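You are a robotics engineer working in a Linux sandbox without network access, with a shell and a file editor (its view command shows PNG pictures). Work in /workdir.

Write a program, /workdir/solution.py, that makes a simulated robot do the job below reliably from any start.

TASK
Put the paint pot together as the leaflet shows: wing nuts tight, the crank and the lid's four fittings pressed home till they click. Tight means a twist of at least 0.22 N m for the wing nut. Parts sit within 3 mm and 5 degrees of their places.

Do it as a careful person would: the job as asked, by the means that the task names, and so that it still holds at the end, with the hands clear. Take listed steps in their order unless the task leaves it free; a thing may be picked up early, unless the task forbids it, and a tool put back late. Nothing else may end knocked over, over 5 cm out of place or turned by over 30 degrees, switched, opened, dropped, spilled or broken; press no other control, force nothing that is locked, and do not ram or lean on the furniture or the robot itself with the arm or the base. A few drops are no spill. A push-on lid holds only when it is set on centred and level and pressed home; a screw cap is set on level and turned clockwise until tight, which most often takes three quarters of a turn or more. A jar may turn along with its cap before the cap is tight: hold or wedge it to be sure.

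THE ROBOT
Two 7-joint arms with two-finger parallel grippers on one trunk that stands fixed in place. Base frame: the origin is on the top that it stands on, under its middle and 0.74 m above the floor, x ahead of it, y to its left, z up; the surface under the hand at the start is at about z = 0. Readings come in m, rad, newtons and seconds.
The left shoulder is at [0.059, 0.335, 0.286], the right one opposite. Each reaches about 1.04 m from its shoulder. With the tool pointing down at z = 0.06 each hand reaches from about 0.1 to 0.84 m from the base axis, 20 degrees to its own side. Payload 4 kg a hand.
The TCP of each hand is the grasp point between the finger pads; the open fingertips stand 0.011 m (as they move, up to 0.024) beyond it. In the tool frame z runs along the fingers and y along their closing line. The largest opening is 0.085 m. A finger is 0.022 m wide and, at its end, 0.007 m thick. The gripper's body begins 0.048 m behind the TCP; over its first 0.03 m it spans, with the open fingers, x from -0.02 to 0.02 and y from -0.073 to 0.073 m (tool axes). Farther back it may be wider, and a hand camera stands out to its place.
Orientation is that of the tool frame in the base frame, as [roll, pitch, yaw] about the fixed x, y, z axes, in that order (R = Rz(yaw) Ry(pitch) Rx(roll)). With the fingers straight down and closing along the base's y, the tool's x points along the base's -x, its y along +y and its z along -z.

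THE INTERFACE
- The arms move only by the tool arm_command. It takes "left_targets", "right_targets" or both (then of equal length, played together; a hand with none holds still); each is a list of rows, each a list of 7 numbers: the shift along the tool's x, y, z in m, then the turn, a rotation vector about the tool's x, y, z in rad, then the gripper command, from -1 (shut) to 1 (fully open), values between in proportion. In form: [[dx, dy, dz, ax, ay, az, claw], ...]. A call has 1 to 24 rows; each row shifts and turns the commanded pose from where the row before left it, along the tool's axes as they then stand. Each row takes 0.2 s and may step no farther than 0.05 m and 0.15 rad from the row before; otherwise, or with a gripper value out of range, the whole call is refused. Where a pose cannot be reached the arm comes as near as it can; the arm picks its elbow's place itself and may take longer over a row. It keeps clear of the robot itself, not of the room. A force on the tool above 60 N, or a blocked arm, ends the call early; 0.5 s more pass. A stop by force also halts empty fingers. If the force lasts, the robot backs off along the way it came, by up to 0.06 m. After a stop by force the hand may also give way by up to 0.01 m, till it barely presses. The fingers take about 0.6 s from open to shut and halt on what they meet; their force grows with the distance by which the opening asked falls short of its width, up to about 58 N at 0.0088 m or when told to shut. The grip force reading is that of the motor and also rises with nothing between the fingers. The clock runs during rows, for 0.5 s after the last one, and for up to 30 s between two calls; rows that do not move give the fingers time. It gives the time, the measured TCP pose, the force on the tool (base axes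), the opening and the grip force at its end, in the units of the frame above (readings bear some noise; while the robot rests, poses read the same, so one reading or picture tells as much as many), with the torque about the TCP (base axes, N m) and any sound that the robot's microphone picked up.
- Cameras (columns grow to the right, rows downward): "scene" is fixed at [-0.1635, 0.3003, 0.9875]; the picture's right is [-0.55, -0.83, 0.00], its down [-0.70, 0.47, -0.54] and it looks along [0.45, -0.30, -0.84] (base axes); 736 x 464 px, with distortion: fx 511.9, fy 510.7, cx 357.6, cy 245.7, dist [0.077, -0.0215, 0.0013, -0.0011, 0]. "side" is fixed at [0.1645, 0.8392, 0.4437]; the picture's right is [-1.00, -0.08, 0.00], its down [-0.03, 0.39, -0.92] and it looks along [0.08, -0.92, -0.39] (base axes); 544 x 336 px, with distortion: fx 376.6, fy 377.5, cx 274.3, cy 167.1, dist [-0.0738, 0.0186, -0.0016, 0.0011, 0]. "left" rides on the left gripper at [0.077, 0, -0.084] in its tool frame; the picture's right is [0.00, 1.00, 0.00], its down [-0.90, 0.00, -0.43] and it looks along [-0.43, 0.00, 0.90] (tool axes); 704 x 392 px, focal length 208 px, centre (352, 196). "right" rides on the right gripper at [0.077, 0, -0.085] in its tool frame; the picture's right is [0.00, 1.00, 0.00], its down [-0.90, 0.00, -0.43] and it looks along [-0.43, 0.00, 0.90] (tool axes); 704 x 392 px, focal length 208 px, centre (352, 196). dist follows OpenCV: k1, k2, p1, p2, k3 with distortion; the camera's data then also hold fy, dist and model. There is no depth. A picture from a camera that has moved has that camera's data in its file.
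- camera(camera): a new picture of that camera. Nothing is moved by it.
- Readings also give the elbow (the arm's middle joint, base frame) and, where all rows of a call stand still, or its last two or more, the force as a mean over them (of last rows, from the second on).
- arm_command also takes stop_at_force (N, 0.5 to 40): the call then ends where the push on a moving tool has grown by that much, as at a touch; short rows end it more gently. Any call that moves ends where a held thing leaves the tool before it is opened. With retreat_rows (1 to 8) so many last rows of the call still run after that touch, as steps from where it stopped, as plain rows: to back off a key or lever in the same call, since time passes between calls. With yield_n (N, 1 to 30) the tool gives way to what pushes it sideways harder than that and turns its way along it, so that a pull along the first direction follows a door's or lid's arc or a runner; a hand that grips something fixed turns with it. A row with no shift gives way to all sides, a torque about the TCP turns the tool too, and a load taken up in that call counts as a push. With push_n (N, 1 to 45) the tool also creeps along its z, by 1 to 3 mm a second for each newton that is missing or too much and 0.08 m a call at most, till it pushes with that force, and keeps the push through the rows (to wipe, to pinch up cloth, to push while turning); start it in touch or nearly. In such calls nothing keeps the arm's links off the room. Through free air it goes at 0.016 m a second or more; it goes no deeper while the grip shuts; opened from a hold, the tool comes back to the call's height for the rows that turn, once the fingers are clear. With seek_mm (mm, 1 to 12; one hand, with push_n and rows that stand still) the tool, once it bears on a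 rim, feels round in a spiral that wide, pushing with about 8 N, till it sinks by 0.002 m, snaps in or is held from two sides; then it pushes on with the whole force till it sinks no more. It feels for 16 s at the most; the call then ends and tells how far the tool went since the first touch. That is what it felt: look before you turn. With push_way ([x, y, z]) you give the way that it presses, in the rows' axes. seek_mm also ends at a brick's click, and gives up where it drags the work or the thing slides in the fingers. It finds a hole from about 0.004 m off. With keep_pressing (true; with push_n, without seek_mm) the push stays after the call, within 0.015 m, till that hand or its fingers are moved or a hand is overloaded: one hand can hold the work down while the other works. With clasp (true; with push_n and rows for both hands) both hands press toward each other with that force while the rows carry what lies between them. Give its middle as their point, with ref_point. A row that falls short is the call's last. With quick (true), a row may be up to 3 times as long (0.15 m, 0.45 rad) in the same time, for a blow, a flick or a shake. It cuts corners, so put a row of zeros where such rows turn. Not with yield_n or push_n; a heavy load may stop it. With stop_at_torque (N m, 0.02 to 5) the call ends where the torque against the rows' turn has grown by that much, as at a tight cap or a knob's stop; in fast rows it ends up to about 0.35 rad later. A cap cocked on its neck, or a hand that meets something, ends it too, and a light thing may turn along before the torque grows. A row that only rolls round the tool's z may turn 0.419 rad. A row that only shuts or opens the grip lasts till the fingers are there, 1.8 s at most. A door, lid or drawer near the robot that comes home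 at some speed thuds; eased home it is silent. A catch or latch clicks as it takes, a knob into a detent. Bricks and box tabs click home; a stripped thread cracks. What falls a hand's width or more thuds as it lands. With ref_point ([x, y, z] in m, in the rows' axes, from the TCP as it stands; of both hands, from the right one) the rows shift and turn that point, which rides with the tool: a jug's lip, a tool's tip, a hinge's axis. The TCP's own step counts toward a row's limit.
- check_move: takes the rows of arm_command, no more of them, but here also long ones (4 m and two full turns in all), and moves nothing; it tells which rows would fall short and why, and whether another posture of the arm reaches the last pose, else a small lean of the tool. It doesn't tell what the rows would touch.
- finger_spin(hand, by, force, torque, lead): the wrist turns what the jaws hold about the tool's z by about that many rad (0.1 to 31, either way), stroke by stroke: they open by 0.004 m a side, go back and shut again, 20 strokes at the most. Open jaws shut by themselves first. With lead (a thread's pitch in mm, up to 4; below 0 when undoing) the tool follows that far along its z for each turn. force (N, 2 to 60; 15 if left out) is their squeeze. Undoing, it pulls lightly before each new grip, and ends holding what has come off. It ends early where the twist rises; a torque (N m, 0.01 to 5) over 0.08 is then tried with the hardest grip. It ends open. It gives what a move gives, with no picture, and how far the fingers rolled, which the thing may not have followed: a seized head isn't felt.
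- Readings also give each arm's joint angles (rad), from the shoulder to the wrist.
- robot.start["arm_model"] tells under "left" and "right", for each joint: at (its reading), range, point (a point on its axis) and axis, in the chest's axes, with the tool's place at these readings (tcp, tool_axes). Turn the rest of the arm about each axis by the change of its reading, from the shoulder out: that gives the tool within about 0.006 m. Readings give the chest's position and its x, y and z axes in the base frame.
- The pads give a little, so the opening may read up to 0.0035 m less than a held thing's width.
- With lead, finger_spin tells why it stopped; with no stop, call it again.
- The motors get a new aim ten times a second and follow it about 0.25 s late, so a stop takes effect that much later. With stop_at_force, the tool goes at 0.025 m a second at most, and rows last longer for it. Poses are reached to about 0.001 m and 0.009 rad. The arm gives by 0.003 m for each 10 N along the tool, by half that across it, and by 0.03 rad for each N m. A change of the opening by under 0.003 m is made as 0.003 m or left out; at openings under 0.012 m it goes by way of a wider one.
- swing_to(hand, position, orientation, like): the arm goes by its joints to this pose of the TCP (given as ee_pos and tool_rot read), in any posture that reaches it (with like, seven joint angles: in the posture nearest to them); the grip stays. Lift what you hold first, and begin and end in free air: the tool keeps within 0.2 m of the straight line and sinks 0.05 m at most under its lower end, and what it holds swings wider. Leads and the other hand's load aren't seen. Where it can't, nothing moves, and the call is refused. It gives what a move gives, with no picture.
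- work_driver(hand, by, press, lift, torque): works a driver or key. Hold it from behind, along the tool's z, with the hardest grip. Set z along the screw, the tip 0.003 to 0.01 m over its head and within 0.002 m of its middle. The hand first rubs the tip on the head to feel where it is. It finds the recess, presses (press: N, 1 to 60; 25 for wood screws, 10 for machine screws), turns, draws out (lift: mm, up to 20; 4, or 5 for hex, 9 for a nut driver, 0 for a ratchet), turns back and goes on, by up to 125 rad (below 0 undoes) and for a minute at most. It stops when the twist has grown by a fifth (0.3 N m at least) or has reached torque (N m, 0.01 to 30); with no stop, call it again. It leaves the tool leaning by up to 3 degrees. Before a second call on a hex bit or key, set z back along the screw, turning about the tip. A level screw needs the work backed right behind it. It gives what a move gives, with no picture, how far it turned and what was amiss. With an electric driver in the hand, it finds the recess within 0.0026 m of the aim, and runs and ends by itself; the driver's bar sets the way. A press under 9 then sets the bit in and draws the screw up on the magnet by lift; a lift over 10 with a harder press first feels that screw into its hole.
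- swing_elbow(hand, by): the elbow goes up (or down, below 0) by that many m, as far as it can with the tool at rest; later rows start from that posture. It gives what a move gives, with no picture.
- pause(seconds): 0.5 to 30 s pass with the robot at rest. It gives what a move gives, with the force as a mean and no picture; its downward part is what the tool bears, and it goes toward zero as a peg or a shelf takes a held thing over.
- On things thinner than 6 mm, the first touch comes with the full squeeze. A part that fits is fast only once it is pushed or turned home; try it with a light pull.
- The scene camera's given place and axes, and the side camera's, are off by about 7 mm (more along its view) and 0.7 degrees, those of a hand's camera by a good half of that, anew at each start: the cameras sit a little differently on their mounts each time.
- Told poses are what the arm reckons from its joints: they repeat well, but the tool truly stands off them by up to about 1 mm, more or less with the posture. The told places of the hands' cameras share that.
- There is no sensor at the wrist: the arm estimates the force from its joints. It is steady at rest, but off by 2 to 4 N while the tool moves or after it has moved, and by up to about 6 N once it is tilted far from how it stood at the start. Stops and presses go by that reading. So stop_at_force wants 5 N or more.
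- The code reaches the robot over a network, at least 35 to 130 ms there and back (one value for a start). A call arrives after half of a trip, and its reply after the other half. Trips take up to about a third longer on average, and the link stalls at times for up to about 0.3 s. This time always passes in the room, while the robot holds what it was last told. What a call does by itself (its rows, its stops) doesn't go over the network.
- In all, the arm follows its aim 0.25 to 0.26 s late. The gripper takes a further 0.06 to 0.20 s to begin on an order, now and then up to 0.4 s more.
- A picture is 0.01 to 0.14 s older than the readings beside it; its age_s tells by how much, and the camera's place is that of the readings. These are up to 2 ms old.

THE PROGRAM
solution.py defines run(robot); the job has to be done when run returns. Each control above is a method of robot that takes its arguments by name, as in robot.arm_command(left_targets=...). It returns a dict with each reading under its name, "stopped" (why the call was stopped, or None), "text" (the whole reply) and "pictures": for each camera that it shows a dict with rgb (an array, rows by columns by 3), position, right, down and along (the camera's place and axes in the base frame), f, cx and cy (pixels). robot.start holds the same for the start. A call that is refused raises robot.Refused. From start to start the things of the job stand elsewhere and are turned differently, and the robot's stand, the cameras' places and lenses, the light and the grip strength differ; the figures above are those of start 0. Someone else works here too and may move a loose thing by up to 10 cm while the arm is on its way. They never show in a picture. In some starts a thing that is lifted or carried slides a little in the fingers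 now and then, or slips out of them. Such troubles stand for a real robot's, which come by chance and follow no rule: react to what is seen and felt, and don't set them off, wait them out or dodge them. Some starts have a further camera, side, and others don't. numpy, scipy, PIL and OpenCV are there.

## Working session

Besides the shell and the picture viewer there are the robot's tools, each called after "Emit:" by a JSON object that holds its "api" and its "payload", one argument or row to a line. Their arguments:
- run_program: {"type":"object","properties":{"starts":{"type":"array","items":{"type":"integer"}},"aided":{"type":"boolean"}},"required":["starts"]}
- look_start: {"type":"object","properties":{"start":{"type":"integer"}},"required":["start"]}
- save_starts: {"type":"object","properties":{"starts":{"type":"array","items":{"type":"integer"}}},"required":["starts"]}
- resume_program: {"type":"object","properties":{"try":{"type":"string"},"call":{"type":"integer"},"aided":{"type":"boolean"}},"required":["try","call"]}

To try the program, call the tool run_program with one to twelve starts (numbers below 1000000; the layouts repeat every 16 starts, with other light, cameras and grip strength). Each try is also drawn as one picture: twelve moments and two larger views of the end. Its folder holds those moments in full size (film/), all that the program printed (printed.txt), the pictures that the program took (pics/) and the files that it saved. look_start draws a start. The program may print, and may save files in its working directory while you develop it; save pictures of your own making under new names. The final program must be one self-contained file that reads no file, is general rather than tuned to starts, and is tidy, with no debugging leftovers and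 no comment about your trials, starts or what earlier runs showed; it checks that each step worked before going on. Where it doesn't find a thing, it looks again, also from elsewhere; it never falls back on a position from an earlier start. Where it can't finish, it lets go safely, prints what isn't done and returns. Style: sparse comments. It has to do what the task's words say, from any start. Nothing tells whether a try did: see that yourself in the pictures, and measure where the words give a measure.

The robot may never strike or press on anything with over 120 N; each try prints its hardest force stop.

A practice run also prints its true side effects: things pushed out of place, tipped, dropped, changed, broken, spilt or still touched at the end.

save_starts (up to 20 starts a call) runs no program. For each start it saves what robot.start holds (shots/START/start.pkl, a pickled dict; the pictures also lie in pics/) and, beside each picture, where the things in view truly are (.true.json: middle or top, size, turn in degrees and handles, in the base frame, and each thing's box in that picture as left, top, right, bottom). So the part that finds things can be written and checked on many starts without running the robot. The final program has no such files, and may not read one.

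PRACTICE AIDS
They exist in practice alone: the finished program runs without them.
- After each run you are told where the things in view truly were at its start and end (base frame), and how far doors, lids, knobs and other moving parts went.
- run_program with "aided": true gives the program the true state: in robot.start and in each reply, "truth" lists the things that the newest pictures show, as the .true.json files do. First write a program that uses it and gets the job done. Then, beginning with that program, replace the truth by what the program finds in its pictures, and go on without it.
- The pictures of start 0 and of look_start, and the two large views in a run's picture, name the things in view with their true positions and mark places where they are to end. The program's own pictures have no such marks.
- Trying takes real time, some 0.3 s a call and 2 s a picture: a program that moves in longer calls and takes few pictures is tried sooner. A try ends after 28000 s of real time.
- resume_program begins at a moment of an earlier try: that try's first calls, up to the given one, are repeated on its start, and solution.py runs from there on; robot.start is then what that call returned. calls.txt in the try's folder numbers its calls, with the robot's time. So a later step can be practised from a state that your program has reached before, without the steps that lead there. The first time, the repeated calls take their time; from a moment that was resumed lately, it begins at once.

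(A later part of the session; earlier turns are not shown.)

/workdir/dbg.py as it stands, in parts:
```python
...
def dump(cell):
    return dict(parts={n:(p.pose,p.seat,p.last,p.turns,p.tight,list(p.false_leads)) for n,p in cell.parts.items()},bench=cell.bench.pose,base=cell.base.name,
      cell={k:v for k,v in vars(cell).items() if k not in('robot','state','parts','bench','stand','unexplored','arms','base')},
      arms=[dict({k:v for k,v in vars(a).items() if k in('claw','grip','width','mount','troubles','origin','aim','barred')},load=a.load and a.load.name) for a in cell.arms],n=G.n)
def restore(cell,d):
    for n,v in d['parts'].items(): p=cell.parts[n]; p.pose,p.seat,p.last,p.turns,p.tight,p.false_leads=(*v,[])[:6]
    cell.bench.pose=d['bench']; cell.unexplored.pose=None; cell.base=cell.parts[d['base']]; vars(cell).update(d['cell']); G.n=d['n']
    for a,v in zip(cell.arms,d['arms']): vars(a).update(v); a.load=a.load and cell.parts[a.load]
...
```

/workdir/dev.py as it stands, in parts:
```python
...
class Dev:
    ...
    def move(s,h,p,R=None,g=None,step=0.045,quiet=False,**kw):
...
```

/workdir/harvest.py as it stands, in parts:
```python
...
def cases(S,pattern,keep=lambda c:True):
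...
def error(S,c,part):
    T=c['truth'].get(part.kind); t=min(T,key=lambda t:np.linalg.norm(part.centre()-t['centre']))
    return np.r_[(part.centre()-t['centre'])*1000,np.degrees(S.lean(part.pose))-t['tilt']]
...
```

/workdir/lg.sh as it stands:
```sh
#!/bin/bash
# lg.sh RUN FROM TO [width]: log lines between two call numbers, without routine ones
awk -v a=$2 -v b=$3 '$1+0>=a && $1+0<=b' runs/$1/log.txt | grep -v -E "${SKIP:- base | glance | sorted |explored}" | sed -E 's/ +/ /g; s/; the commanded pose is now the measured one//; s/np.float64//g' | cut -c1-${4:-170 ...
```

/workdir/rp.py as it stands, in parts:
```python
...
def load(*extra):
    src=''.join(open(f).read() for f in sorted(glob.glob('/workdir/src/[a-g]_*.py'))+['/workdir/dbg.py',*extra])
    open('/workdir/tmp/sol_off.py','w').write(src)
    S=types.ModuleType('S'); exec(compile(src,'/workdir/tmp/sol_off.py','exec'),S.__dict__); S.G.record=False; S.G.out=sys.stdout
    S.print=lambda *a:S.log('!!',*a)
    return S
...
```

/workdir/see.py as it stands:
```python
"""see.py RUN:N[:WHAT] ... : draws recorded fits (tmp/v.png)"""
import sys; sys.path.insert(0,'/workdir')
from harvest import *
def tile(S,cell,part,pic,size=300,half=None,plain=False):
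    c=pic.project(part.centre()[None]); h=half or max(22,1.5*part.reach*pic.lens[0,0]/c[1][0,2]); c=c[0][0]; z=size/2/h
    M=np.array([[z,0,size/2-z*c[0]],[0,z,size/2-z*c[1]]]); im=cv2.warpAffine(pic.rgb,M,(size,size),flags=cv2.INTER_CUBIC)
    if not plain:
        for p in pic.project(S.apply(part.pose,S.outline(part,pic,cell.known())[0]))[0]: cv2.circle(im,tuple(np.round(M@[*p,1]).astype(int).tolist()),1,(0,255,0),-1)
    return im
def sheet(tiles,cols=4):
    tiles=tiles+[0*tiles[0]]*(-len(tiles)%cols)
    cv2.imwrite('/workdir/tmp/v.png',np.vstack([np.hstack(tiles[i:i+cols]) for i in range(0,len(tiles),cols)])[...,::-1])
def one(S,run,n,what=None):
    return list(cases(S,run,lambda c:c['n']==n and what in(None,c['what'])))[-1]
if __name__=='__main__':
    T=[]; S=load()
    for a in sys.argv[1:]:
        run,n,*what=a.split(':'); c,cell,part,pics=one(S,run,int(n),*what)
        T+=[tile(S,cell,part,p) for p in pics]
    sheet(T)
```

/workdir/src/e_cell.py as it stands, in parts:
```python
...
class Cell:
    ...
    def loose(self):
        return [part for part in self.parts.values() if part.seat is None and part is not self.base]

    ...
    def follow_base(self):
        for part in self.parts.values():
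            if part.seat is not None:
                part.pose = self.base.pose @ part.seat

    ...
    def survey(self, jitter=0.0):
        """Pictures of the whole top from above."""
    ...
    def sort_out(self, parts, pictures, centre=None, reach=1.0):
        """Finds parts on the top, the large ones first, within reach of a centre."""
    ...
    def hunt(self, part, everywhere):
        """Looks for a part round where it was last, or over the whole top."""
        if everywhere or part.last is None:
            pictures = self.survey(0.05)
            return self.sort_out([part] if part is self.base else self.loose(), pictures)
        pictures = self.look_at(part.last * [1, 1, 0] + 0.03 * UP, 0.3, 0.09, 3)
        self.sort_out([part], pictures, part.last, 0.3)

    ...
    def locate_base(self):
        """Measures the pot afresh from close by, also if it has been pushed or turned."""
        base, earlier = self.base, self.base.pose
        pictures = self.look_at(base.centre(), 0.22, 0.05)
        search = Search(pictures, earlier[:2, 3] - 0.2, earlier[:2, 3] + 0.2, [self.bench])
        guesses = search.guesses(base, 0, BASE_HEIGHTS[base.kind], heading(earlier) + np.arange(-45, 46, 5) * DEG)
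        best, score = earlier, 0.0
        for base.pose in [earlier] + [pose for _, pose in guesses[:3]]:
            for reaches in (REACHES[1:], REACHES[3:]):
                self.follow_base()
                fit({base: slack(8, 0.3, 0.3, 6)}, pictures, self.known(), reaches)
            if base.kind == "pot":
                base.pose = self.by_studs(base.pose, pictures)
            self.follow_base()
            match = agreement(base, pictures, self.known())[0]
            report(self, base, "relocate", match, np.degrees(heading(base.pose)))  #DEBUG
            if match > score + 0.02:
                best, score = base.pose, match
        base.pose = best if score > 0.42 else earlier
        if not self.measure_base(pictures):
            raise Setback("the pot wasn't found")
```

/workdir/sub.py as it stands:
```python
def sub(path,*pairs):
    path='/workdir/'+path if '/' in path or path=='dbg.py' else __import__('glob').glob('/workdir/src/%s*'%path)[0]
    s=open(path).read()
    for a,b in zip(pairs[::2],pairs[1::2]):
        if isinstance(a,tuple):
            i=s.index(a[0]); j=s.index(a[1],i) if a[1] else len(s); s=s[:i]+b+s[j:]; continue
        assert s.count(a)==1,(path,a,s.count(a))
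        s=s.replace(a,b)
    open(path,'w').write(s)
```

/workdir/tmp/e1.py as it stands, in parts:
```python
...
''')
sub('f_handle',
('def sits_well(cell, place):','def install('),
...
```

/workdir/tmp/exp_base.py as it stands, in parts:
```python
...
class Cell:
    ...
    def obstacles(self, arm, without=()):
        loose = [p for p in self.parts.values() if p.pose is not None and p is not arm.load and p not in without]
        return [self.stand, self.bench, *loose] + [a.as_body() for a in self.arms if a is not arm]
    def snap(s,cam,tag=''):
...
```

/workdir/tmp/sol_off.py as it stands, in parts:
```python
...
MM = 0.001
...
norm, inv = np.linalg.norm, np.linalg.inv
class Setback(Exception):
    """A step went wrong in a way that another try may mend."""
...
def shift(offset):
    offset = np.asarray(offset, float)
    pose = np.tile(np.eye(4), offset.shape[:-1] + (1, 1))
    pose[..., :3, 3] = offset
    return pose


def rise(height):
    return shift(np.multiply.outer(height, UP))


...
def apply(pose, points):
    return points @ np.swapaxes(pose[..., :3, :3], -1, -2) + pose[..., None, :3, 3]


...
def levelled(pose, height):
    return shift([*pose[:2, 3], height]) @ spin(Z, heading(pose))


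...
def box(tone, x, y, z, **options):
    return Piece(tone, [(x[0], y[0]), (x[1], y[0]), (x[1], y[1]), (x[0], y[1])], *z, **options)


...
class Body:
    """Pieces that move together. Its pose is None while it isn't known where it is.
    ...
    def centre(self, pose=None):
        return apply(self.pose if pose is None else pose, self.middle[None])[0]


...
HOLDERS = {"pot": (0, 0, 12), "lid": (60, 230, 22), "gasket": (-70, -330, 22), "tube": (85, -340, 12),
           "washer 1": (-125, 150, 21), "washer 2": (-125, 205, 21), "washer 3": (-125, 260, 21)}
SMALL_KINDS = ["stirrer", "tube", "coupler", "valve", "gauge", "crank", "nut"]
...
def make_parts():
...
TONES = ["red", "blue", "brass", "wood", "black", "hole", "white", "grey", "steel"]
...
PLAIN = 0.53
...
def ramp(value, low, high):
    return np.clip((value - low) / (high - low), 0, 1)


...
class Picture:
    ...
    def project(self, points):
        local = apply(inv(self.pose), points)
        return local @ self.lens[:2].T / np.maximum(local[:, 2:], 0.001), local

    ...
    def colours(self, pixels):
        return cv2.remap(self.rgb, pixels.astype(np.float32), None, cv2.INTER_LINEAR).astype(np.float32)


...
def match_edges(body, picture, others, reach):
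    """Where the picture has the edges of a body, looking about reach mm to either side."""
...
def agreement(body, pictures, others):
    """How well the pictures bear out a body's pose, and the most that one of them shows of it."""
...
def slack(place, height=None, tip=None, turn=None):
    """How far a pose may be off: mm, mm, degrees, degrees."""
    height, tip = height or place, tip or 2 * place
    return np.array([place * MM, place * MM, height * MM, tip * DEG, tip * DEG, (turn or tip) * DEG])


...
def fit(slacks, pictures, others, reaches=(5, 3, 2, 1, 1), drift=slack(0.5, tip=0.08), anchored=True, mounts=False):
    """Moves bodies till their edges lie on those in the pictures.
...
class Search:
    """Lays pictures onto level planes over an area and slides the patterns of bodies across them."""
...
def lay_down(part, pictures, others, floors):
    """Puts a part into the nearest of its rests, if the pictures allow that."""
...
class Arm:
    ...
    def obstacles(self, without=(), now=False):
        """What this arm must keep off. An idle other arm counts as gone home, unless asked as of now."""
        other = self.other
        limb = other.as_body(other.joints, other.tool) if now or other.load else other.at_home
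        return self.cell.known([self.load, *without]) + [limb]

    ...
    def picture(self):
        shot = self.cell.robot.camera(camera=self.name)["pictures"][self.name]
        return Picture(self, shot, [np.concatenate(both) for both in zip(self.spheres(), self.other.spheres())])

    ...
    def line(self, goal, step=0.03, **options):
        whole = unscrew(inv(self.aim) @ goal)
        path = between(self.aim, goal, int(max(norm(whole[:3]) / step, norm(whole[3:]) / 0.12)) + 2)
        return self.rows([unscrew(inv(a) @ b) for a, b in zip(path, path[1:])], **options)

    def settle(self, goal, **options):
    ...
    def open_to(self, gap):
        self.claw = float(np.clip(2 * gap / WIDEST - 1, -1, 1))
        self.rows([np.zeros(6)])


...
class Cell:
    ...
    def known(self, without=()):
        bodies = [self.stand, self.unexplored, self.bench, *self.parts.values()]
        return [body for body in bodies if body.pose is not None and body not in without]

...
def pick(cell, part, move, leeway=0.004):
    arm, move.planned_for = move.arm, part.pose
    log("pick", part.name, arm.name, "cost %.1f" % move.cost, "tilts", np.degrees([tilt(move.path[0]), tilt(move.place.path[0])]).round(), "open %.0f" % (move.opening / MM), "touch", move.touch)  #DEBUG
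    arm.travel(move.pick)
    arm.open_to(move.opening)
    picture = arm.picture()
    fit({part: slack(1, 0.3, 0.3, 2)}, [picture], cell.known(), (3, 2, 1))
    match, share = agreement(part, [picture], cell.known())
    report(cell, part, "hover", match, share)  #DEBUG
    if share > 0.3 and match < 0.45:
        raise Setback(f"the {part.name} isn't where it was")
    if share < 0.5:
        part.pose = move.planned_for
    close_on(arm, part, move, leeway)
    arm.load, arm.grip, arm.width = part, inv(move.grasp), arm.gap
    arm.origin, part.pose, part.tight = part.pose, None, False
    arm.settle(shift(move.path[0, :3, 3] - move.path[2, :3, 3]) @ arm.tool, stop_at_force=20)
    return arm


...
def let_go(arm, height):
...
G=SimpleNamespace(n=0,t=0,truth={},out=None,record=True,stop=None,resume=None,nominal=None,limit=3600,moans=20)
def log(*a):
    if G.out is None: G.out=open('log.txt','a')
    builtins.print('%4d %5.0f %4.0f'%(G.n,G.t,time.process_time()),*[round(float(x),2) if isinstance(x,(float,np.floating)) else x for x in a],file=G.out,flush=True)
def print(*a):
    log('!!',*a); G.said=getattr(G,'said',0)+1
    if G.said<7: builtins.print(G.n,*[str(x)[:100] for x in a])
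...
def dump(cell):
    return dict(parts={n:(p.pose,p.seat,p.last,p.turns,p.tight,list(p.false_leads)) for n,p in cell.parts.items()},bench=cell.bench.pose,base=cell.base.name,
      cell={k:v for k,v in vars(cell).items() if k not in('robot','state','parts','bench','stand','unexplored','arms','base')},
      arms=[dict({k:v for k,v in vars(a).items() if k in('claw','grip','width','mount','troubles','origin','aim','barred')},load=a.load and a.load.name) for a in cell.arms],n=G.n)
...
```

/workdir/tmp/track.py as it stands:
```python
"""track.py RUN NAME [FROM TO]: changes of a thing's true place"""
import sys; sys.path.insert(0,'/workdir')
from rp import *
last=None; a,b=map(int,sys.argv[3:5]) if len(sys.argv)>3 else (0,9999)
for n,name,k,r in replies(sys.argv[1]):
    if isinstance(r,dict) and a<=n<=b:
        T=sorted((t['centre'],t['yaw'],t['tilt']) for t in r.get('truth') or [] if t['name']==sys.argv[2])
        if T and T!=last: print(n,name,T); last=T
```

```bash
cd /workdir; cat > tmp/ends.py <<'E'
import sys; sys.path.insert(0,'/workdir')
from see import *
import io, collections
S=load(); S.G.out=io.StringIO(); MM=1e-3; norm=np.linalg.norm
LO,HI,ADD=map(float,sys.argv[1:4])
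def widths(c,p,others):
    view=c.centre()-p.pose[:3,3]; view/=norm(view); side=np.cross(c.pose[:3,2],view); s=norm(side)
    outs=np.arange(9*abs(view@c.pose[:3,2])/s+11,20.1,0.5)
    if len(outs)<3: return np.nan,0
    across=np.arange(-7.5,7.6,0.25); W=[]
    for sign in(-1,1):
        pts=S.apply(c.pose,np.outer(21+sign*outs,S.UP)*MM)[:,None]+across[:,None]*MM*side/s
        rgb=p.colours(p.project(pts.reshape(-1,3))[0].reshape(len(outs),-1,2)).mean(0)
        y=(rgb[...,0]-rgb[...,2])/(rgb.max(-1)+ADD)
        pk=np.quantile(y[14:-14],0.7); w=0
        for half in (y[:31],y[30:][::-1]):
            bg=half[:3].mean()
            w+=np.maximum.accumulate(S.ramp((half-bg)/max(pk-bg,0.05),LO,HI)).sum()*0.25 if pk-bg>0.2 else np.nan
        W.append(w)
    return W[0]-W[1],len(outs),W
import warnings; warnings.simplefilter('ignore')
import pickle
if not os.path.exists('tmp/ends.pk'): 
    D=[]
    for run in sorted(glob.glob('/workdir/runs/03[1-5]_*')):
        L=[]
        for c,cell,part,pics in cases(S,os.path.basename(run),lambda c:c['name']=='coupler' and c['what'] in('confirm','held','hover')):
            if not c['truth'].get('coupler') or (c['what']=='held' and L and L[-1][0]=='D'): continue
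            L.append((c['what'][0] if c['what']!='held' else 'D',part.pose,[(p.pose,p.lens,p.rgb) for p in pics],c['truth']['coupler'][0]['tilt'] if c['what']=='held' else '',c['n']))
        if L: D.append((run[-11:].replace('_start',':'),L))
    pickle.dump(D,open('tmp/ends.pk','wb'))
part=S.make_parts()['coupler']
class P(S.Picture):
    pose=None
    def __init__(s,*a): s.pose,s.lens,s.rgb=a
for run,L in pickle.load(open('tmp/ends.pk','rb')):
    out=[]
    for w,part.pose,pics,t,n in L:
        r=[widths(part,P(*p),[]) for p in pics]
        out.append('%s %s %s'%(w,' '.join('%.1f/%d'%x[:2] if x[1] else '.' for x in r),t))
    print(run,'| '.join(out))
E
python3 tmp/ends.py 0.3 0.6 15
```

```text
034:48 c -2.9/12 -2.9/17 | h -3.3/17 | D . -2.8/17 1
034:49 c -2.0/7 -0.4/12 | h -1.5/19 | c -2.4/18 -4.6/7 | h . | D -4.8/10 . 0
034:52 c -1.4/18 -1.3/13 | h . | D -2.8/10 . 0
034:54 c nan/19 nan/19 | c -2.6/9 . | h -1.0/19 | c -0.6/15 1.0/8 | h -2.3/19 | c -1.0/19 3.1/7 | h -1.1/17 | D . -2.0/16 0
034:55 c -0.7/17 -2.2/9 | h . | D -2.9/9 . 0
034:56 c -1.4/18 -3.0/6 | h -0.8/12 | c -2.1/13 -4.9/7 | h . | D nan/9 . 0
034:58 c -1.9/19 -2.5/7 | h -2.1/12 | c -1.6/19 -1.6/3 | h -1.2/17 | D . -2.4/16 1
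034:60 c -1.0/19 -1.0/13 | h -0.5/17 | D . -1.6/16 0
034:61 c -2.7/16 -2.9/13 | h . | D -3.5/9 . 1
034:62 c -1.0/13 -0.1/16 | h 2.7/19 | c 1.6/19 1.2/12 | h 2.2/19 | c -0.7/19 4.5/7 | h -1.2/17 | D . -1.6/16 0
034:63 c -2.1/19 nan/5 | h . | D -3.2/10 . 0
035:50 c -2.3/5 -1.9/14 | h -1.8/18 | c -1.3/18 0.1/13 | h -2.6/14 | D . nan/10 0
035:51 c -1.2/12 -1.7/17 | h -1.5/14 | c -3.5/13 -1.9/18 | h -1.8/19 | c -2.0/19 -2.8/12 | h -3.0/15 | D . -3.3/13 1
035:53 c -2.2/17 -2.0/17 | h -2.3/15 | D -4.7/10 -0.1/12 1
035:57 c -1.4/18 -2.1/13 | h -2.6/17 | D . -2.4/17 1
035:59 c -2.4/18 -2.9/16 | h -2.3/18 | c -1.5/18 -1.6/18 | h -4.8/18 | D . -2.1/17 0
035:62 c 1.1/18 -2.3/5 | h -0.9/19 | c 1.7/19 1.4/12 | h 2.4/18 | D . 3.6/18 180| c -2.2/13 -1.8/7 | h -1.9/17 | c 1.0/18 0.9/15 | h 0.1/17 | D . 1.1/17 179| c -1.2/18 -1.6/11 | h . | D -3.7/9 . 1
035:64 c -5.2/19 -2.8/6 | h -4.4/17 | D . -2.4/17 1
035:65 c 0.8/15 1.2/7 | h 2.5/17 | D . 1.4/16 178| c -1.7/18 -2.4/3 | h -3.7/19 | c -2.7/18 -4.7/7 | h . | D -3.8/10 . 1
035:68 c -2.4/14 -1.1/15 | h . | D 0.0/10 . 0
035:70 c -2.8/15 -2.7/12 | h . | D . . 0
035:72 c -1.7/18 -2.5/5 | h . | D -4.0/10 . 1
035:77 c -2.0/13 -1.7/18 | h -3.7/7 | D . . 1
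```

```bash
cd /workdir; python3 - <<'E'
import glob,re,numpy as np
good,bad=[],[]
for f in glob.glob('/workdir/runs/0[23]*/log.txt'):
    for l in open(f):
        m=re.search(r' (base|relocate) (pot|lid) \[.*?\] ([0-9.]+) .*?err \[(.*?)\]',l)
        if m:
            e=np.array(m[4].split(),float); (good if np.hypot(*e[:2])<3.5 else bad).append((float(m[3]),round(float(np.hypot(*e[:2])))))
print(len(good),[g[0] for g in sorted(good)[:30]]); print(len(bad),sorted(bad)[::-1][:40])
E
cat > tmp/white.py <<'E'
import sys; sys.path.insert(0,'/workdir')
from see import *
import io, collections
S=load(); S.G.out=io.StringIO(); R=collections.defaultdict(list)
for c,cell,part,pics in cases(S,'03[45]_*',lambda c:c['what'] in('confirm','held','sits','hover') and c['name'].split()[0] in('tube','washer','liner','gauge') and (c['what']=='confirm' or c['n']%2)):
    M=list(filter(None,(S.match_edges(part,p,cell.known(),0) for p in pics)))
    if not M or not c['truth'].get(part.kind): continue
    tones=np.concatenate([m.tones for m in M]); w=tones==S.TONES.index('white')
    rgb=np.concatenate([m.picture.colours((m.found-1.5*m.normals)[None])[0] for m in M])[w]
    if w.mean()<=0.1: continue
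    true=np.linalg.norm(error(S,c,part)[:3])<6
    R[part.kind,c['what'] if true else 'FALSE'].append((round(float(((rgb[:,0]-rgb[:,2])/(rgb.max(1)+15)).mean()),2),round(float(S.agreement(part,pics,cell.known())[0]),2)))
for k in sorted(R): print(k,len(R[k]),sorted(R[k])[::-1][:30 if k[1]=='FALSE' else 3])
E
python3 tmp/white.py; SKIP='sorted| base ' ./lg.sh 035_start72 1120 1160 170 | head -20
```

```text
3475 [0.38, 0.39, 0.39, 0.4, 0.45, 0.45, 0.46, 0.46, 0.47, 0.48, 0.48, 0.49, 0.49, 0.49, 0.5, 0.5, 0.51, 0.51, 0.51, 0.51, 0.51, 0.51, 0.51, 0.51, 0.52, 0.52, 0.52, 0.52, 0.52, 0.52]
159 [(0.41, 5), (0.35, 6), (0.35, 5), (0.35, 5), (0.34, 7), (0.33, 6), (0.31, 6), (0.31, 6), (0.31, 6), (0.3, 6), (0.29, 31), (0.29, 19), (0.28, 34), (0.28, 32), (0.28, 18), (0.28, 18), (0.28, 18), (0.28, 18), (0.28, 6), (0.28, 6), (0.27, 34), (0.27, 33), (0.27, 20), (0.27, 19), (0.27, 19), (0.27, 19), (0.27, 19), (0.27, 19), (0.27, 19), (0.27, 18), (0.27, 18), (0.27, 18), (0.27, 18), (0.27, 18), (0.27, 18), (0.26, 100), (0.26, 34), (0.26, 34), (0.26, 34), (0.26, 34)]
('gauge', 'confirm') 21 [(0.01, 0.8), (-0.0, 0.83), (0.0, 0.8)]
('gauge', 'held') 26 [(0.01, 0.86), (0.01, 0.86), (-0.0, 0.79)]
('gauge', 'hover') 7 [(-0.01, 0.83), (-0.01, 0.76), (-0.01, 0.69)]
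('gauge', 'sits') 11 [(0.01, 0.77), (-0.0, 0.75), (-0.0, 0.6)]
('liner', 'confirm') 24 [(0.05, 0.76), (0.02, 0.68), (0.01, 0.74)]
('liner', 'held') 23 [(0.01, 0.56), (0.0, 0.49), (-0.01, 0.71)]
('liner', 'hover') 12 [(0.05, 0.69), (0.03, 0.83), (0.01, 0.71)]
('liner', 'sits') 12 [(-0.0, 0.61), (-0.02, 0.57), (-0.03, 0.68)]
('tube', 'FALSE') 3 [(0.2, 0.48), (0.15, 0.68), (-0.11, 0.24)]
('tube', 'confirm') 26 [(0.12, 0.76), (0.06, 0.72), (0.03, 0.76)]
('tube', 'held') 21 [(-0.02, 0.6), (-0.03, 0.71), (-0.03, 0.57)]
('tube', 'hover') 13 [(0.1, 0.78), (0.08, 0.69), (0.04, 0.77)]
('tube', 'sits') 12 [(-0.03, 0.62), (-0.03, 0.49), (-0.04, 0.58)]
('washer', 'FALSE') 57 [(0.45, 0.43), (0.36, 0.48), (0.34, 0.81), (0.31, 0.36), (0.27, 0.48), (0.25, 0.44), (0.23, 0.44), (0.05, 0.51), (0.01, 0.74), (-0.0, 0.93), (-0.0, 0.93), (-0.0, 0.53), (0.0, 0.37), (-0.02, 0.93), (-0.02, 0.93), (-0.02, 0.32), (-0.02, 0.09), (-0.03, 0.69), (-0.03, 0.67), (-0.03, 0.56), (-0.03, 0.32), (-0.04, 0.54), (-0.04, 0.38), (-0.05, 0.56), (-0.05, 0.33), (-0.06, 0.77), (-0.06, 0.6), (-0.06, 0.26), (-0.07, 0.45), (-0.07, 0.39)]
('washer', 'confirm') 95 [(0.05, 0.71), (0.05, 0.7), (0.05, 0.55)]
('washer', 'held') 73 [(0.05, 0.7), (0.05, 0.65), (0.04, 0.65)]
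('washer', 'hover') 43 [(0.07, 0.9), (0.04, 0.94), (0.04, 0.91)]
('washer', 'sits') 33 [(0.02, 0.62), (0.02, 0.54), (0.01, 0.78)]
1120 2436 223 glance left cost 6.7 dist 0.16
1125 2444 224 glance left cost 6.3 dist 0.16
1126 2444 229 confirm gauge [0.446 0.366 0.032] 0.68 [[0.74, 0.76], [0.61, 0.76]] err [0.2 0.7 0. ] tilt 0/0
1126 2444 229 holds gauge aside 462.4 high -109.7 lean 0.2
1126 2444 230 pick gauge left cost 1.0 tilts [0. 0.] open 56 touch False
1130 2460 230 hover gauge [0.447 0.365 0.032] 0.74 0.76 err [0.6 0. 0. ] tilt 0/0
1134 2466 230 gripped gauge gap 39.7 of 40.0
1138 2474 232 no way right [-0.084 0.045 -0.147 1.323 0.009 1.777 -0.473] [ 1.5259 0.3571 0. 2.0392 -0.8393 1.2676 1.9758]
1138 2474 234 no way right [-0.084 0.045 -0.147 1.323 0.009 1.777 -0.473] [ 1.054 0.4155 0.6237 2.0392 -0.9546 1.4621 2.134 ]
1138 2474 235 no way right [-0.084 0.045 -0.147 1.323 0.009 1.777 -0.473] [ 1.5259 0.3571 0. 2.0392 2.3023 -1.2676 -1.1658]
1138 2474 236 no way right [-0.084 0.045 -0.147 1.323 0.009 1.777 -0.473] [ 1.054 0.4155 0.6237 2.0392 2.187 -1.4621 -1.0076]
1138 2474 237 no way right [-0.084 0.045 -0.147 1.323 0.009 1.777 -0.473] [ 1.6205 0.8102 -0. 1.8511 2.2253 -1.5109 -0.3994]
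1138 2474 237 !! gauge: no view of the place
1139 2484 237 == CHECK gauge 1
1141 2485 239 no way right [-0.084 0.045 -0.147 1.323 0.009 1.777 -0.473] [ 1.6114 0.8149 0. 1.8516 -0.9245 1.5045 2.7438]
1143 2495 240 glance right cost 4.9 dist 0.23
1146 2495 241 held gauge [ 0.415 -0.096 0.183] 0.63 [[0.64, 0.4], [0.63, 0.63]] slid [-0.3 -1.1 -0.2 0. -0.1 0. ] err [-0.6 -0.9 -0.1] tilt 0/0
1150 2499 242 held gauge [ 0.415 -0.098 0.159] 0.64 [[0.78, 0.39], [0.6, 0.64]] slid [ 0.3 0.2 0.4 -0. -0.1 0. ] err [-1. 0.1 -0.4] tilt 0/0
1152 2502 242 lowered gauge above 1.9 [ 0. -0.6 0.7] True
1158 2506 242 sits gauge [ 0.416 -0.098 0.144] 0.75 err [-0.5 -0.5 1.2] tilt 1/0
```

```bash
cd /workdir; SKIP='glance| base ' ./lg.sh 035_start68 105 260 170 | grep -v -E "sorted (lid|gasket|washer|tube|coupler|valve|gauge|crank|nut)" | head -50; python3 tmp/track.py 035_start68 'paint stirrer' 100 260 | tail -8
```

```text
 106 249 51 gripped stirrer gap 8.1 of 8.0
 107 253 51 >> arm_command [] stopped in row 3 (right hand): the held thing left the tool
 109 256 51 !! stirrer: the stirrer slipped out of the fingers
 109 256 51 == CHECK stirrer 1
 116 265 53 turn studs 0 max 0.61 median 0.17
 116 265 53 relocate pot [ 0.371 -0.146 0.078] 0.74 0.09 err [ 1.2 -0.6 0.2] tilt 0/0
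 116 265 54 turn studs 44 max 0.60 median 0.17
 116 265 54 relocate pot [ 0.371 -0.146 0.078] 0.73 0.09 err [ 1.1 -0.6 0.3] tilt 0/0
 116 265 55 turn studs 39 max 0.23 median 0.18
 116 265 55 relocate pot [ 0.384 -0.162 0.078] 0.19 -7.41 err [ 13.5 -17.2 -0. ] tilt 0/0
 116 265 56 turn studs -32 max 0.25 median 0.16
 116 265 56 relocate pot [ 0.387 -0.142 0.078] 0.21 -13.41 err [17.2 3. 0. ] tilt 0/0
 125 283 60 sorted stirrer [ 0.2 -0.131 0.027] 0.5 err [-5.6 7.3 4. ] tilt 100/95
 131 294 62 sorted stirrer [ 0.201 -0.13 0.025] 0.4 err [-5.1 7.7 1.6] tilt 100/95
 131 294 62 confirm stirrer [ 0.2 -0.13 0.024] 0.4 [[0.36, 0.91], [0.44, 0.92]] err [-5.7 8.1 0.7] tilt 100/95
 131 294 65 sorted stirrer [ 0.22 -0.149 0.029] 0.4 err [ 13.6 -10.8 6.1] tilt 101/95
 131 294 66 confirm stirrer [ 0.22 -0.149 0.03 ] 0.4 [[0.29, 0.94], [0.54, 0.95]] err [ 13.9 -10.6 7.2] tilt 100/95
 140 310 70 sorted stirrer None False 
 149 325 73 sorted stirrer [ 0.204 -0.131 0.029] 0.44 err [-2.1 6.8 6.3] tilt 100/95
 155 335 76 sorted stirrer [ 0.203 -0.132 0.027] 0.44 err [-3.1 6.5 3.8] tilt 98/95
 155 335 76 confirm stirrer [ 0.2 -0.13 0.024] 0.47 [[0.48, 0.85], [0.46, 0.96]] err [-6.4 8. 0.6] tilt 95/95
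 155 335 78 sorted stirrer None False 
 174 374 119 sorted stirrer [ 0.348 -0.191 0.101] 0.39 err [142.2 -52.6 78.2] tilt 0/95
 181 415 122 sorted stirrer [ 0.475 -0.152 0.101] 0.45 err [269.1 -14.2 78.4] tilt 0/95
 181 415 122 confirm stirrer [ 0.475 -0.151 0.102] 0.41 [[0.41, 0.26], [0.0, 0.0]] err [268.9 -13.4 79.1] tilt 0/95
 181 415 124 sorted stirrer [ 0.475 -0.152 0.101] 0.45 err [269.1 -14.2 78.4] tilt 0/95
 181 415 125 confirm stirrer [ 0.475 -0.151 0.102] 0.41 [[0.41, 0.26], [0.0, 0.0]] err [268.9 -13.4 79.1] tilt 0/95
 199 454 166 sorted stirrer None False 
 199 454 166 !! stirrer: the stirrer wasn't found
 199 454 166 == CHECK stirrer 2
 208 496 170 sorted stirrer [ 0.204 -0.133 0.03 ] 0.48 err [-2.5 5.1 6.8] tilt 100/95
 214 506 173 sorted stirrer [ 0.22 -0.15 0.029] 0.38 err [ 13.6 -11.6 6.1] tilt 102/95
 214 506 173 confirm stirrer [ 0.219 -0.149 0.03 ] 0.38 [[0.28, 0.94], [0.52, 0.96]] err [ 12.9 -11.4 7.3] tilt 100/95
 214 506 176 sorted stirrer [ 0.22 -0.15 0.029] 0.38 err [ 13.6 -11.6 6.1] tilt 102/95
 214 506 177 confirm stirrer [ 0.219 -0.149 0.03 ] 0.41 [[0.3, 0.94], [0.51, 0.96]] err [ 12.7 -11.4 7.3] tilt 100/95
 223 528 181 sorted stirrer [ 0.208 -0.139 0.027] 0.52 err [ 2.2 -1. 4.4] tilt 98/95
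 229 539 183 sorted stirrer [ 0.369 -0.139 0.102] 0.46 err [163. -0.9 79. ] tilt 2/95
 229 539 184 confirm stirrer [ 0.368 -0.138 0.104] 0.48 [[0.48, 0.36], [0.0, 0.0]] err [161.7 0.4 80.7] tilt 3/95
 229 539 186 sorted stirrer [ 0.369 -0.139 0.102] 0.46 err [163. -0.9 79. ] tilt 2/95
 229 539 186 confirm stirrer [ 0.368 -0.138 0.104] 0.48 [[0.48, 0.36], [0.0, 0.0]] err [161.7 0.4 80.7] tilt 3/95
 238 555 190 sorted stirrer [ 0.21 -0.142 0.026] 0.5 err [ 4.4 -3.5 3.4] tilt 101/95
 244 565 192 sorted stirrer [ 0.209 -0.14 0.025] 0.59 err [ 3.2 -2.3 1.8] tilt 98/95
 244 565 193 confirm stirrer [ 0.208 -0.14 0.023] 0.63 [[0.65, 0.93], [0.61, 0.83]] err [ 2. -1.6 0.1] tilt 97/95
 244 565 193 holds stirrer aside 163.3 high 8.6 lean 97.1
 244 565 196 detour [1.3 1.5 1.4 1.5 1.5 1.1 1.1 2. 1. 1.3 1.8 1.5]
 244 565 197 pick stirrer left cost 5.8 tilts [22. 75.] open 24 touch False
 248 585 197 hover stirrer [ 0.208 -0.139 0.023] 0.57 0.9 err [ 2. -0.7 0.2] tilt 97/95
 252 590 197 gripped stirrer gap 7.7 of 8.0
 259 614 198 lowered stirrer above 9.1 [ 1.7 3.2 -3.1] True
252 arm_command [([0.207, -0.138, 0.023], 48.0, 96)]
253 arm_command [([0.207, -0.138, 0.109], 48.0, 95)]
254 swing_to [([0.209, -0.138, 0.209], 48.0, 96)]
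255 swing_to [([0.56, -0.239, 0.333], -37.0, 34)]
256 swing_to [([0.33, 0.174, 0.246], -76.0, 2)]
257 swing_to [([0.33, 0.174, 0.145], -76.0, 2)]
258 arm_command [([0.33, 0.173, 0.11], -76.0, 2)]
259 arm_command [([0.33, 0.174, 0.09], -76.0, 1)]
```

```bash
cd /workdir; python3 see.py 035_start68:131:confirm 035_start68:155:confirm 035_start68:214:confirm 035_start68:244:confirm; grep -h -E " confirm stirrer" runs/03[0-5]_*/log.txt runs/029_*/log.txt | grep -v "/0$" | sed -E 's/ +/ /g' | cut -d' ' -f7- | cut -c1-120 | head -30
```

```text
[ 0.037 -0.143 0.018] 0.48 [[0.48, 0.88], [0.51, 0.95]] err [-0. -0.1 1.3] tilt 100/100
[ 0.034 -0.142 0.022] 0.48 [[0.42, 0.88], [0.54, 0.96]] err [-2.8 1.1 5.4] tilt 98/100
[ 0.037 -0.144 0.018] 0.53 [[0.5, 0.95], [0.44, 0.94]] err [-0.1 -1.1 1.3] tilt 100/100
[ 0.037 -0.143 0.018] 0.54 [[0.54, 0.95], [0.45, 0.94]] err [0.3 1.3 0.3] tilt 100/101
[ 0.2 -0.13 0.024] 0.4 [[0.36, 0.91], [0.44, 0.92]] err [-5.7 8.1 0.7] tilt 100/95
[ 0.22 -0.149 0.03 ] 0.4 [[0.29, 0.94], [0.54, 0.95]] err [ 13.9 -10.6 7.2] tilt 100/95
[ 0.2 -0.13 0.024] 0.47 [[0.48, 0.85], [0.46, 0.96]] err [-6.4 8. 0.6] tilt 95/95
[ 0.475 -0.151 0.102] 0.41 [[0.41, 0.26], [0.0, 0.0]] err [268.9 -13.4 79.1] tilt 0/95
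[ 0.475 -0.151 0.102] 0.41 [[0.41, 0.26], [0.0, 0.0]] err [268.9 -13.4 79.1] tilt 0/95
[ 0.219 -0.149 0.03 ] 0.38 [[0.28, 0.94], [0.52, 0.96]] err [ 12.9 -11.4 7.3] tilt 100/95
[ 0.219 -0.149 0.03 ] 0.41 [[0.3, 0.94], [0.51, 0.96]] err [ 12.7 -11.4 7.3] tilt 100/95
[ 0.368 -0.138 0.104] 0.48 [[0.48, 0.36], [0.0, 0.0]] err [161.7 0.4 80.7] tilt 3/95
[ 0.368 -0.138 0.104] 0.48 [[0.48, 0.36], [0.0, 0.0]] err [161.7 0.4 80.7] tilt 3/95
[ 0.208 -0.14 0.023] 0.63 [[0.65, 0.93], [0.61, 0.83]] err [ 2. -1.6 0.1] tilt 97/95
[0.099 0.041 0.018] 0.59 [[0.51, 0.88], [0.58, 0.88]] err [0.6 1.4 0.3] tilt 100/101
[ 0.351 -0.364 0.03 ] 0.58 [[0.63, 0.96], [0.55, 0.95]] err [1.2 2.1 0.3] tilt 100/101
[ 0.037 -0.142 0.018] 0.61 [[0.54, 0.94], [0.66, 0.96]] err [-0.2 0.5 1.3] tilt 100/100
[ 0.037 -0.144 0.018] 0.53 [[0.5, 0.82], [0.44, 0.94]] err [-0.4 -1.9 1.2] tilt 100/100
[ 0.037 -0.143 0.017] 0.53 [[0.5, 0.81], [0.56, 0.95]] err [ 0.2 -1.1 -0.3] tilt 102/100
```

View /workdir/tmp/v.png

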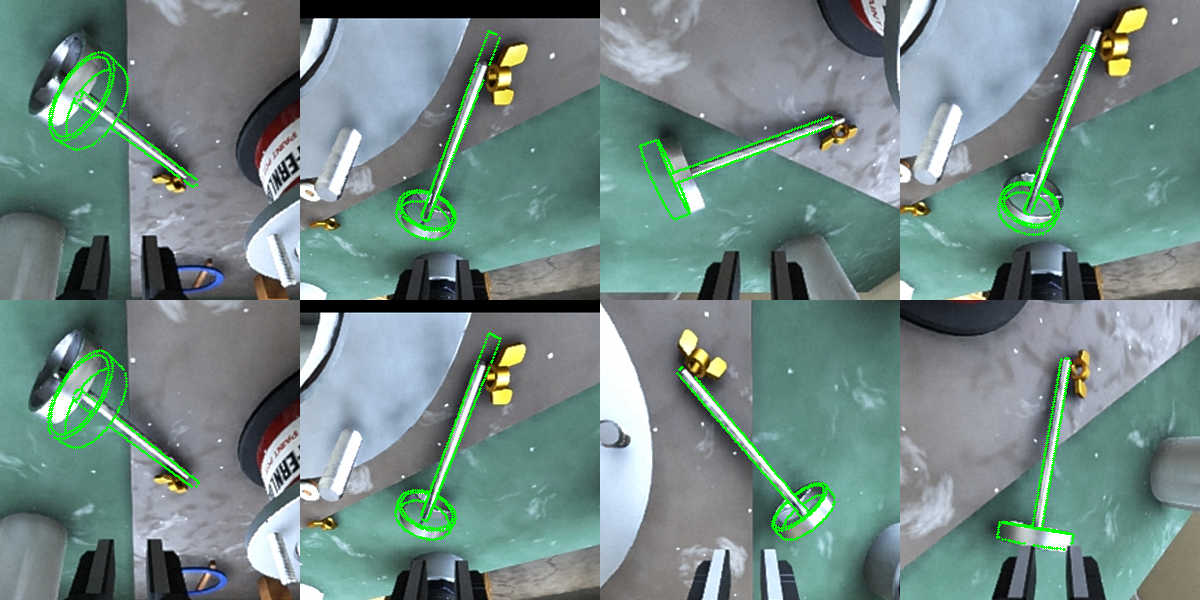

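```bash
cd /workdir; cat > tmp/e2.py <<'E'
import sys; sys.path.insert(0,'/workdir')
from sub import sub
sub('b_models','self.seat = self.last = None','self.seat = self.last = self.home = None')
sub('c_vision',
('def end_for_end(','def lay_down('),
'''def brass_width(picture, middles, side):
    """How wide in mm the brass is that shows along some points, measured to either side of them."""
    points = middles[:, None] + np.arange(-7.5, 7.6, 0.25)[:, None] * MM * side
    rgb = picture.colours(picture.project(points.reshape(-1, 3))[0].reshape(len(middles), -1, 2)).mean(0)
    warmth = (rgb[:, 0] - rgb[:, 2]) / (rgb.max(1) + 15)
    halves = np.array([warmth[:31], warmth[:29:-1]])
    ground, brass = halves[:, :3].mean(1, keepdims=True), np.quantile(warmth[14:-14], 0.7)
    if brass < ground.max() + 0.2:
        return None
    return 0.25 * np.maximum.accumulate(ramp((halves - ground) / (brass - ground), 0.3, 0.6), 1).sum()


def end_for_end(coupler, pictures):
    """Whether the end taken for the coupler's stem is in truth its thicker top."""
    votes = 0.0
    for picture in pictures:
        view, axis = coupler.centre() - picture.pose[:3, 3], coupler.pose[:3, 2]
        side = np.cross(axis, view)
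        clear = np.arange(min(9 * abs(view @ axis) / (norm(side) + 1e-9), 9) + 11, 20.1, 0.5) * MM
        stem, top = (brass_width(picture, coupler.centre() + np.outer(way * clear, axis), side / norm(side))
                     for way in (-1, 1))
        if stem and top and len(clear) > 2:
            votes += np.clip(stem - top, -2, 2) * len(clear) ** 3
        log("ends", stem, top, len(clear))  #DEBUG
    return votes > 0


''',
'end_for_end(part, pictures, others)','end_for_end(part, pictures)',
'''    small = part.reach < 0.06
''','''    small, slender = part.kind in [*SMALL_KINDS, "washer"], part.kind in SMALL_KINDS[:2]
''',
'''@ shift(-part.centre(best)) @ best
        fit(''','''@ shift(-part.centre(best)) @ best
        part.pose = part.pose @ rise(0.01 * random.normal() * slender * (attempt % 2))
        fit(''',
'''        earlier = [part.pose for part in alike if part.pose is not None]
''','''        earlier = [pose for part in alike for pose in (part.pose, part.home) if pose is not None]
''',
'''def agreement(body, pictures, others):
    """How well the pictures bear out a body's pose, and the most that one of them shows of it."""
''','''def agreement(body, pictures, others, lit=False):
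    """How well the pictures bear out a body's pose, and the most that one of them shows of it.

    If it is lit, not shaded by the fingers, its white pieces must look white.
    """
''',
'''            score *= 0.5 + 0.5 * ramp(like[tones == tone].mean(), 0, 0.3)
''','''            score *= 0.5 + 0.5 * ramp(like[tones == tone].mean(), 0, 0.3)
    if lit and (tones == TONES.index("white")).mean() > 0.1:
        score *= 0.5 + 0.5 * ramp(like[tones == TONES.index("white")].mean(), 0.2, 0.5)
''',
'''            match, share = agreement(part, search.pictures, known)
''','''            match, share = agreement(part, search.pictures, known, lit=True)
''',
'''(2, 1, 1))
    return agreement(part, pictures, others)[0]
''','''(2, 1, 1))
    return agreement(part, pictures, others, lit=True)[0]
''')
sub('e_cell',
('    def explore(self):','        for part in (pot, lid):'),
'''    def find_bench(self, pictures):
        """Finds the board by its holders, and roughly how the cameras sit; tells whether that is borne out."""
        bench = self.bench
        guesses = Search(pictures, (0.0, -0.66), (0.62, 0.5), [self.stand]).guesses(bench, 0, 0.0, [0.0])
        if not guesses:
            return False
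        bench.pose, tall = guesses[0][1], ("lid", "pot")
        fit({bench: slack(5, 0.5, 0.1, 1)}, pictures, [])
        for name in tall:
            self.parts[name].pose = bench.pose @ shift(np.array(HOLDERS[name]) * MM)
        slacks = {bench: slack(5, 0.5, 0.1, 1), self.parts["lid"]: slack(5, 1, 0.5, 3),
                  self.parts["pot"]: slack(5, 0.5, 0.1, 1)}
        fit(slacks, pictures, self.known([self.unexplored]), (8, 5, 3, 2, 1), mounts=True)
        bench.pose = levelled(bench.pose, 0.0)
        log("bench", bench.pose[:3, 3], agreement(bench, pictures, [])[0])  #DEBUG
        return agreement(bench, pictures, [])[0] > 0.3

    def take_stock(self, parts, pictures):
        """Finds parts all over the top, trying their holders as well."""
        for part in parts:
            if part.name in HOLDERS:
                part.home = self.bench.pose @ shift(np.array(HOLDERS[part.name]) * MM)
        self.sort_out(parts, pictures)

    def explore(self):
        """Finds the board and the parts, and how the cameras sit on the hands."""
        bench, lid, pot = self.bench, self.parts["lid"], self.parts["pot"]
        for arm in self.arms:
            arm.open_to(0.085)
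        for jitter in (0, 0.05, 0.08):
            pictures = self.survey(jitter)
            if self.find_bench(pictures):
                break
        else:
            raise Setback("the board wasn't found")
        for jitter in (0.05, 0):
            self.take_stock(list(self.parts.values()), pictures)
            tall = [self.parts[name] for name in ("liner", "stirrer", "tube")]
            if not jitter or all(part.pose is not None and agreement(part, pictures, [])[0] > 0.42 for part in tall):
                break
            pictures = self.survey(jitter)
        self.unexplored.pose = None
''',
'''        if match < 0.42:
            base.pose = earlier
        self.follow_base()
        self.doubt = match < 0.42
''','''        self.doubt = match < 0.36
        if self.doubt:
            base.pose = earlier
        self.follow_base()
''',
'''        return (match > PLAIN and len(shown) > 1 and min(shown) > 0.75 * PLAIN
''','''        return (match > PLAIN - 0.05 * (part.kind == "stirrer") and len(shown) > 1 and min(shown) > 0.75 * PLAIN
''')
E
python3 tmp/e2.py; grep -n "known(\|unexplored" src/e_cell.py | head -40
```

```text
18:        self.unexplored = Body("unexplored", [box(None, (0, 900), (-900, 900), (0, 190))], np.eye(4))
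26:    def known(self, without=()):
27:        bodies = [self.stand, self.unexplored, self.bench, *self.parts.values()]
127:        searches = [Search(pictures, low, np.maximum(high, low + 0.05), self.known(parts))]
128:        if self.base in self.known(parts) and norm(self.base.centre()[:2] - centre) < reach + 0.06:
133:            identify(group, searches, self.known(group + parts))
150:        fit(slacks, pictures, self.known([self.unexplored]), (8, 5, 3, 2, 1), mounts=True)
179:        self.unexplored.pose = None
191:        fit(slacks, close, self.known(), (8, 5, 3, 2, 1, 1), mounts=True)
192:        fit({bench: slack(5, 0.5, 0.1, 1)}, pictures, self.known())
194:        for part in self.known([self.stand, bench, lid]):
195:            fit({part: slack(4, 2, 0.1 / part.reach)}, pictures, self.known())
196:        for part in self.known([self.stand, bench]):  #DEBUG
197:            report(self, part, "explored", agreement(part, pictures, self.known())[0])  #DEBUG
203:        return best_turn(Body("studs", pot.pieces[3:]), pose, turns, pictures, self.known([pot]))
209:        known = self.known()
227:                fit({other: slack(3, 2, 0.15 / other.reach)}, pictures, self.known(), (4, 2, 1))
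228:                match, share = agreement(other, pictures, self.known())
232:            part.pose = best_turn(part, part.pose, circle(36), pictures, self.known())
274:        fit({base: slack(2, 0.3, 0.3, 1)}, pictures, self.known(), (5, 3, 2, 1, 1))
275:        match = agreement(base, pictures, self.known())[0]
293:                fit({base: slack(8, 0.3, 0.3, 6)}, pictures, self.known(), reaches)
297:            match = agreement(base, pictures, self.known())[0]
```

```bash
cd /workdir; cat > tmp/e3.py <<'E'
import sys; sys.path.insert(0,'/workdir')
from sub import sub
sub('e_cell',
'''self.unexplored = Body("unexplored", [box(None, (0, 900), (-900, 900), (0, 190))], np.eye(4))''',
'''self.unexplored = [Body("unexplored", [box(None, (0, 900), (-900, 900), (0, 190))], np.eye(4))]''',
'[self.stand, self.unexplored, self.bench,','[self.stand, self.bench,',
('        bench.pose, tall = guesses','        bench.pose = levelled'),
'''        bench.pose, lid, pot = guesses[0][1], self.parts["lid"], self.parts["pot"]
        fit({bench: slack(5, 0.5, 0.1, 1)}, pictures, [])
        for name, place in HOLDERS.items():
            self.parts[name].pose = bench.pose @ shift(np.array(place) * MM)
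        slacks = {bench: slack(5, 0.5, 0.1, 1), lid: slack(5, 1, 0.5, 3), pot: slack(5, 0.5, 0.1, 1)}
        fit(slacks, pictures, self.known(), (8, 5, 3, 2, 1), mounts=True)
''',
'self.unexplored.pose = None','self.unexplored = []',
'''            return self.sort_out([part] if part is self.base else self.loose(), pictures)''',
'''            return self.take_stock([part] if part is self.base else self.loose(), pictures)''',
'''            raise Setback("the pot wasn't found")
''','''            raise Setback("the pot wasn't found")
        if norm(base.pose[:2, 3] - earlier[:2, 3]) > 0.006:
            self.review_bench(shift((base.pose - earlier)[:3, 3] * [1, 1, 0]))

    def review_bench(self, move):
        """Finds out whether the board, and all on it, has made the same move as the pot."""
        bench, pictures, options = self.bench, self.survey(), []
        for bench.pose in (bench.pose, move @ bench.pose):
            fit({bench: slack(5, 0.5, 0.1, 1)}, pictures, [self.base], (8, 5, 3, 2, 1))
            options.append((agreement(bench, pictures, [self.base])[0], levelled(bench.pose, 0.0)))
        log("bench", [(round(match, 2), pose[:2, 3].round(3)) for match, pose in options])  #DEBUG
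        bench.pose = max(options, key=lambda option: option[0])[1]
        self.take_stock(self.loose(), pictures)
''')
sub('d_arm','return self.cell.known([self.load, *without]) + [limb]','return self.cell.known([self.load, *without]) + self.cell.unexplored + [limb]')
sub('f_handle',
'''    arm.settle(shift(move.path[0, :3, 3] - move.path[2, :3, 3]) @ arm.tool, stop_at_force=20)
    return arm
''','''    if arm.line(shift(move.path[0, :3, 3] - move.path[2, :3, 3]) @ arm.tool, stop_at_force=20):
        part.false_leads.append(part.centre(arm.origin))
        let_go(arm, 0.05)
        raise Setback(f"the {part.name} didn't come free")
    return arm
''')
sub('dbg.py','cell.unexplored.pose=None','cell.unexplored=[]',
"(p.pose,p.seat,p.last,p.turns,p.tight,list(p.false_leads))","(p.pose,p.seat,p.last,p.turns,p.tight,list(p.false_leads),p.home)",
"p.pose,p.seat,p.last,p.turns,p.tight,p.false_leads=(*v,[])[:6]","p.pose,p.seat,p.last,p.turns,p.tight,p.false_leads,p.home=(*v,*([],None)[len(v)-5:])")
E
python3 tmp/e3.py; sed -n 136,200p src/e_cell.py; grep -c "halted\|was halted" runs/03[45]_*/log.txt | tr '\n' ' '
```

```text
                report(self, part, "sorted", part.pose is not None and part.option.match)  #DEBUG

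    def find_bench(self, pictures):
        """Finds the board by its holders, and roughly how the cameras sit; tells whether that is borne out."""
        bench = self.bench
        guesses = Search(pictures, (0.0, -0.66), (0.62, 0.5), [self.stand]).guesses(bench, 0, 0.0, [0.0])
        if not guesses:
            return False
        bench.pose, lid, pot = guesses[0][1], self.parts["lid"], self.parts["pot"]
        fit({bench: slack(5, 0.5, 0.1, 1)}, pictures, [])
        for name, place in HOLDERS.items():
            self.parts[name].pose = bench.pose @ shift(np.array(place) * MM)
        slacks = {bench: slack(5, 0.5, 0.1, 1), lid: slack(5, 1, 0.5, 3), pot: slack(5, 0.5, 0.1, 1)}
        fit(slacks, pictures, self.known(), (8, 5, 3, 2, 1), mounts=True)
        bench.pose = levelled(bench.pose, 0.0)
        log("bench", bench.pose[:3, 3], agreement(bench, pictures, [])[0])  #DEBUG
        return agreement(bench, pictures, [])[0] > 0.3

    def take_stock(self, parts, pictures):
        """Finds parts all over the top, trying their holders as well."""
        for part in parts:
            if part.name in HOLDERS:
                part.home = self.bench.pose @ shift(np.array(HOLDERS[part.name]) * MM)
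        self.sort_out(parts, pictures)

    def explore(self):
        """Finds the board and the parts, and how the cameras sit on the hands."""
        bench, lid, pot = self.bench, self.parts["lid"], self.parts["pot"]
        for arm in self.arms:
            arm.open_to(0.085)
        for jitter in (0, 0.05, 0.08):
            pictures = self.survey(jitter)
            if self.find_bench(pictures):
                break
        else:
            raise Setback("the board wasn't found")
        for jitter in (0.05, 0):
            self.take_stock(list(self.parts.values()), pictures)
            tall = [self.parts[name] for name in ("liner", "stirrer", "tube")]
            if not jitter or all(part.pose is not None and agreement(part, pictures, [])[0] > 0.42 for part in tall):
                break
            pictures = self.survey(jitter)
        self.unexplored = []
        for part in (pot, lid):
            if part.pose is None:
                self.locate(part)
        close = []
        for arm in self.arms[::-1]:
            seen = []
            for _ in range(4):
                seen.append(self.glance(lid.centre()[None], 0.21, seen, [arm], turning=4))
            close += seen
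        pot.pose = self.by_studs(pot.pose, pictures + close)
        slacks = {lid: slack(5, 1, 0.5, 3), pot: slack(5, 1, 0.2, 2)}
        fit(slacks, close, self.known(), (8, 5, 3, 2, 1, 1), mounts=True)
        fit({bench: slack(5, 0.5, 0.1, 1)}, pictures, self.known())
        bench.pose = levelled(bench.pose, 0.0)
        for part in self.known([self.stand, bench, lid]):
            fit({part: slack(4, 2, 0.1 / part.reach)}, pictures, self.known())
        for part in self.known([self.stand, bench]):  #DEBUG
            report(self, part, "explored", agreement(part, pictures, self.known())[0])  #DEBUG

    def by_studs(self, pose, pictures):
        """The pot's pose, turned so that its studs stand where they are seen and about as in the leaflet."""
        pot = self.parts["pot"]
runs/034_start48/log.txt:0 runs/034_start49/log.txt:0 runs/034_start50/log.txt:0 runs/034_start52/log.txt:0 runs/034_start54/log.txt:0 runs/034_start55/log.txt:0 runs/034_start56/log.txt:0 runs/034_start58/log.txt:0 runs/034_start60/log.txt:0 runs/034_start61/log.txt:0 runs/034_start62/log.txt:0 runs/034_start63/log.txt:0 runs/035_start50/log.txt:0 runs/035_start51/log.txt:1 runs/035_start53/log.txt:0 runs/035_start57/log.txt:0 runs/035_start59/log.txt:0 runs/035_start62/log.txt:0 runs/035_start64/log.txt:0 runs/035_start65/log.txt:0 runs/035_start68/log.txt:0 runs/035_start70/log.txt:0 runs/035_start72/log.txt:0 runs/035_start77/log.txt:0 
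```

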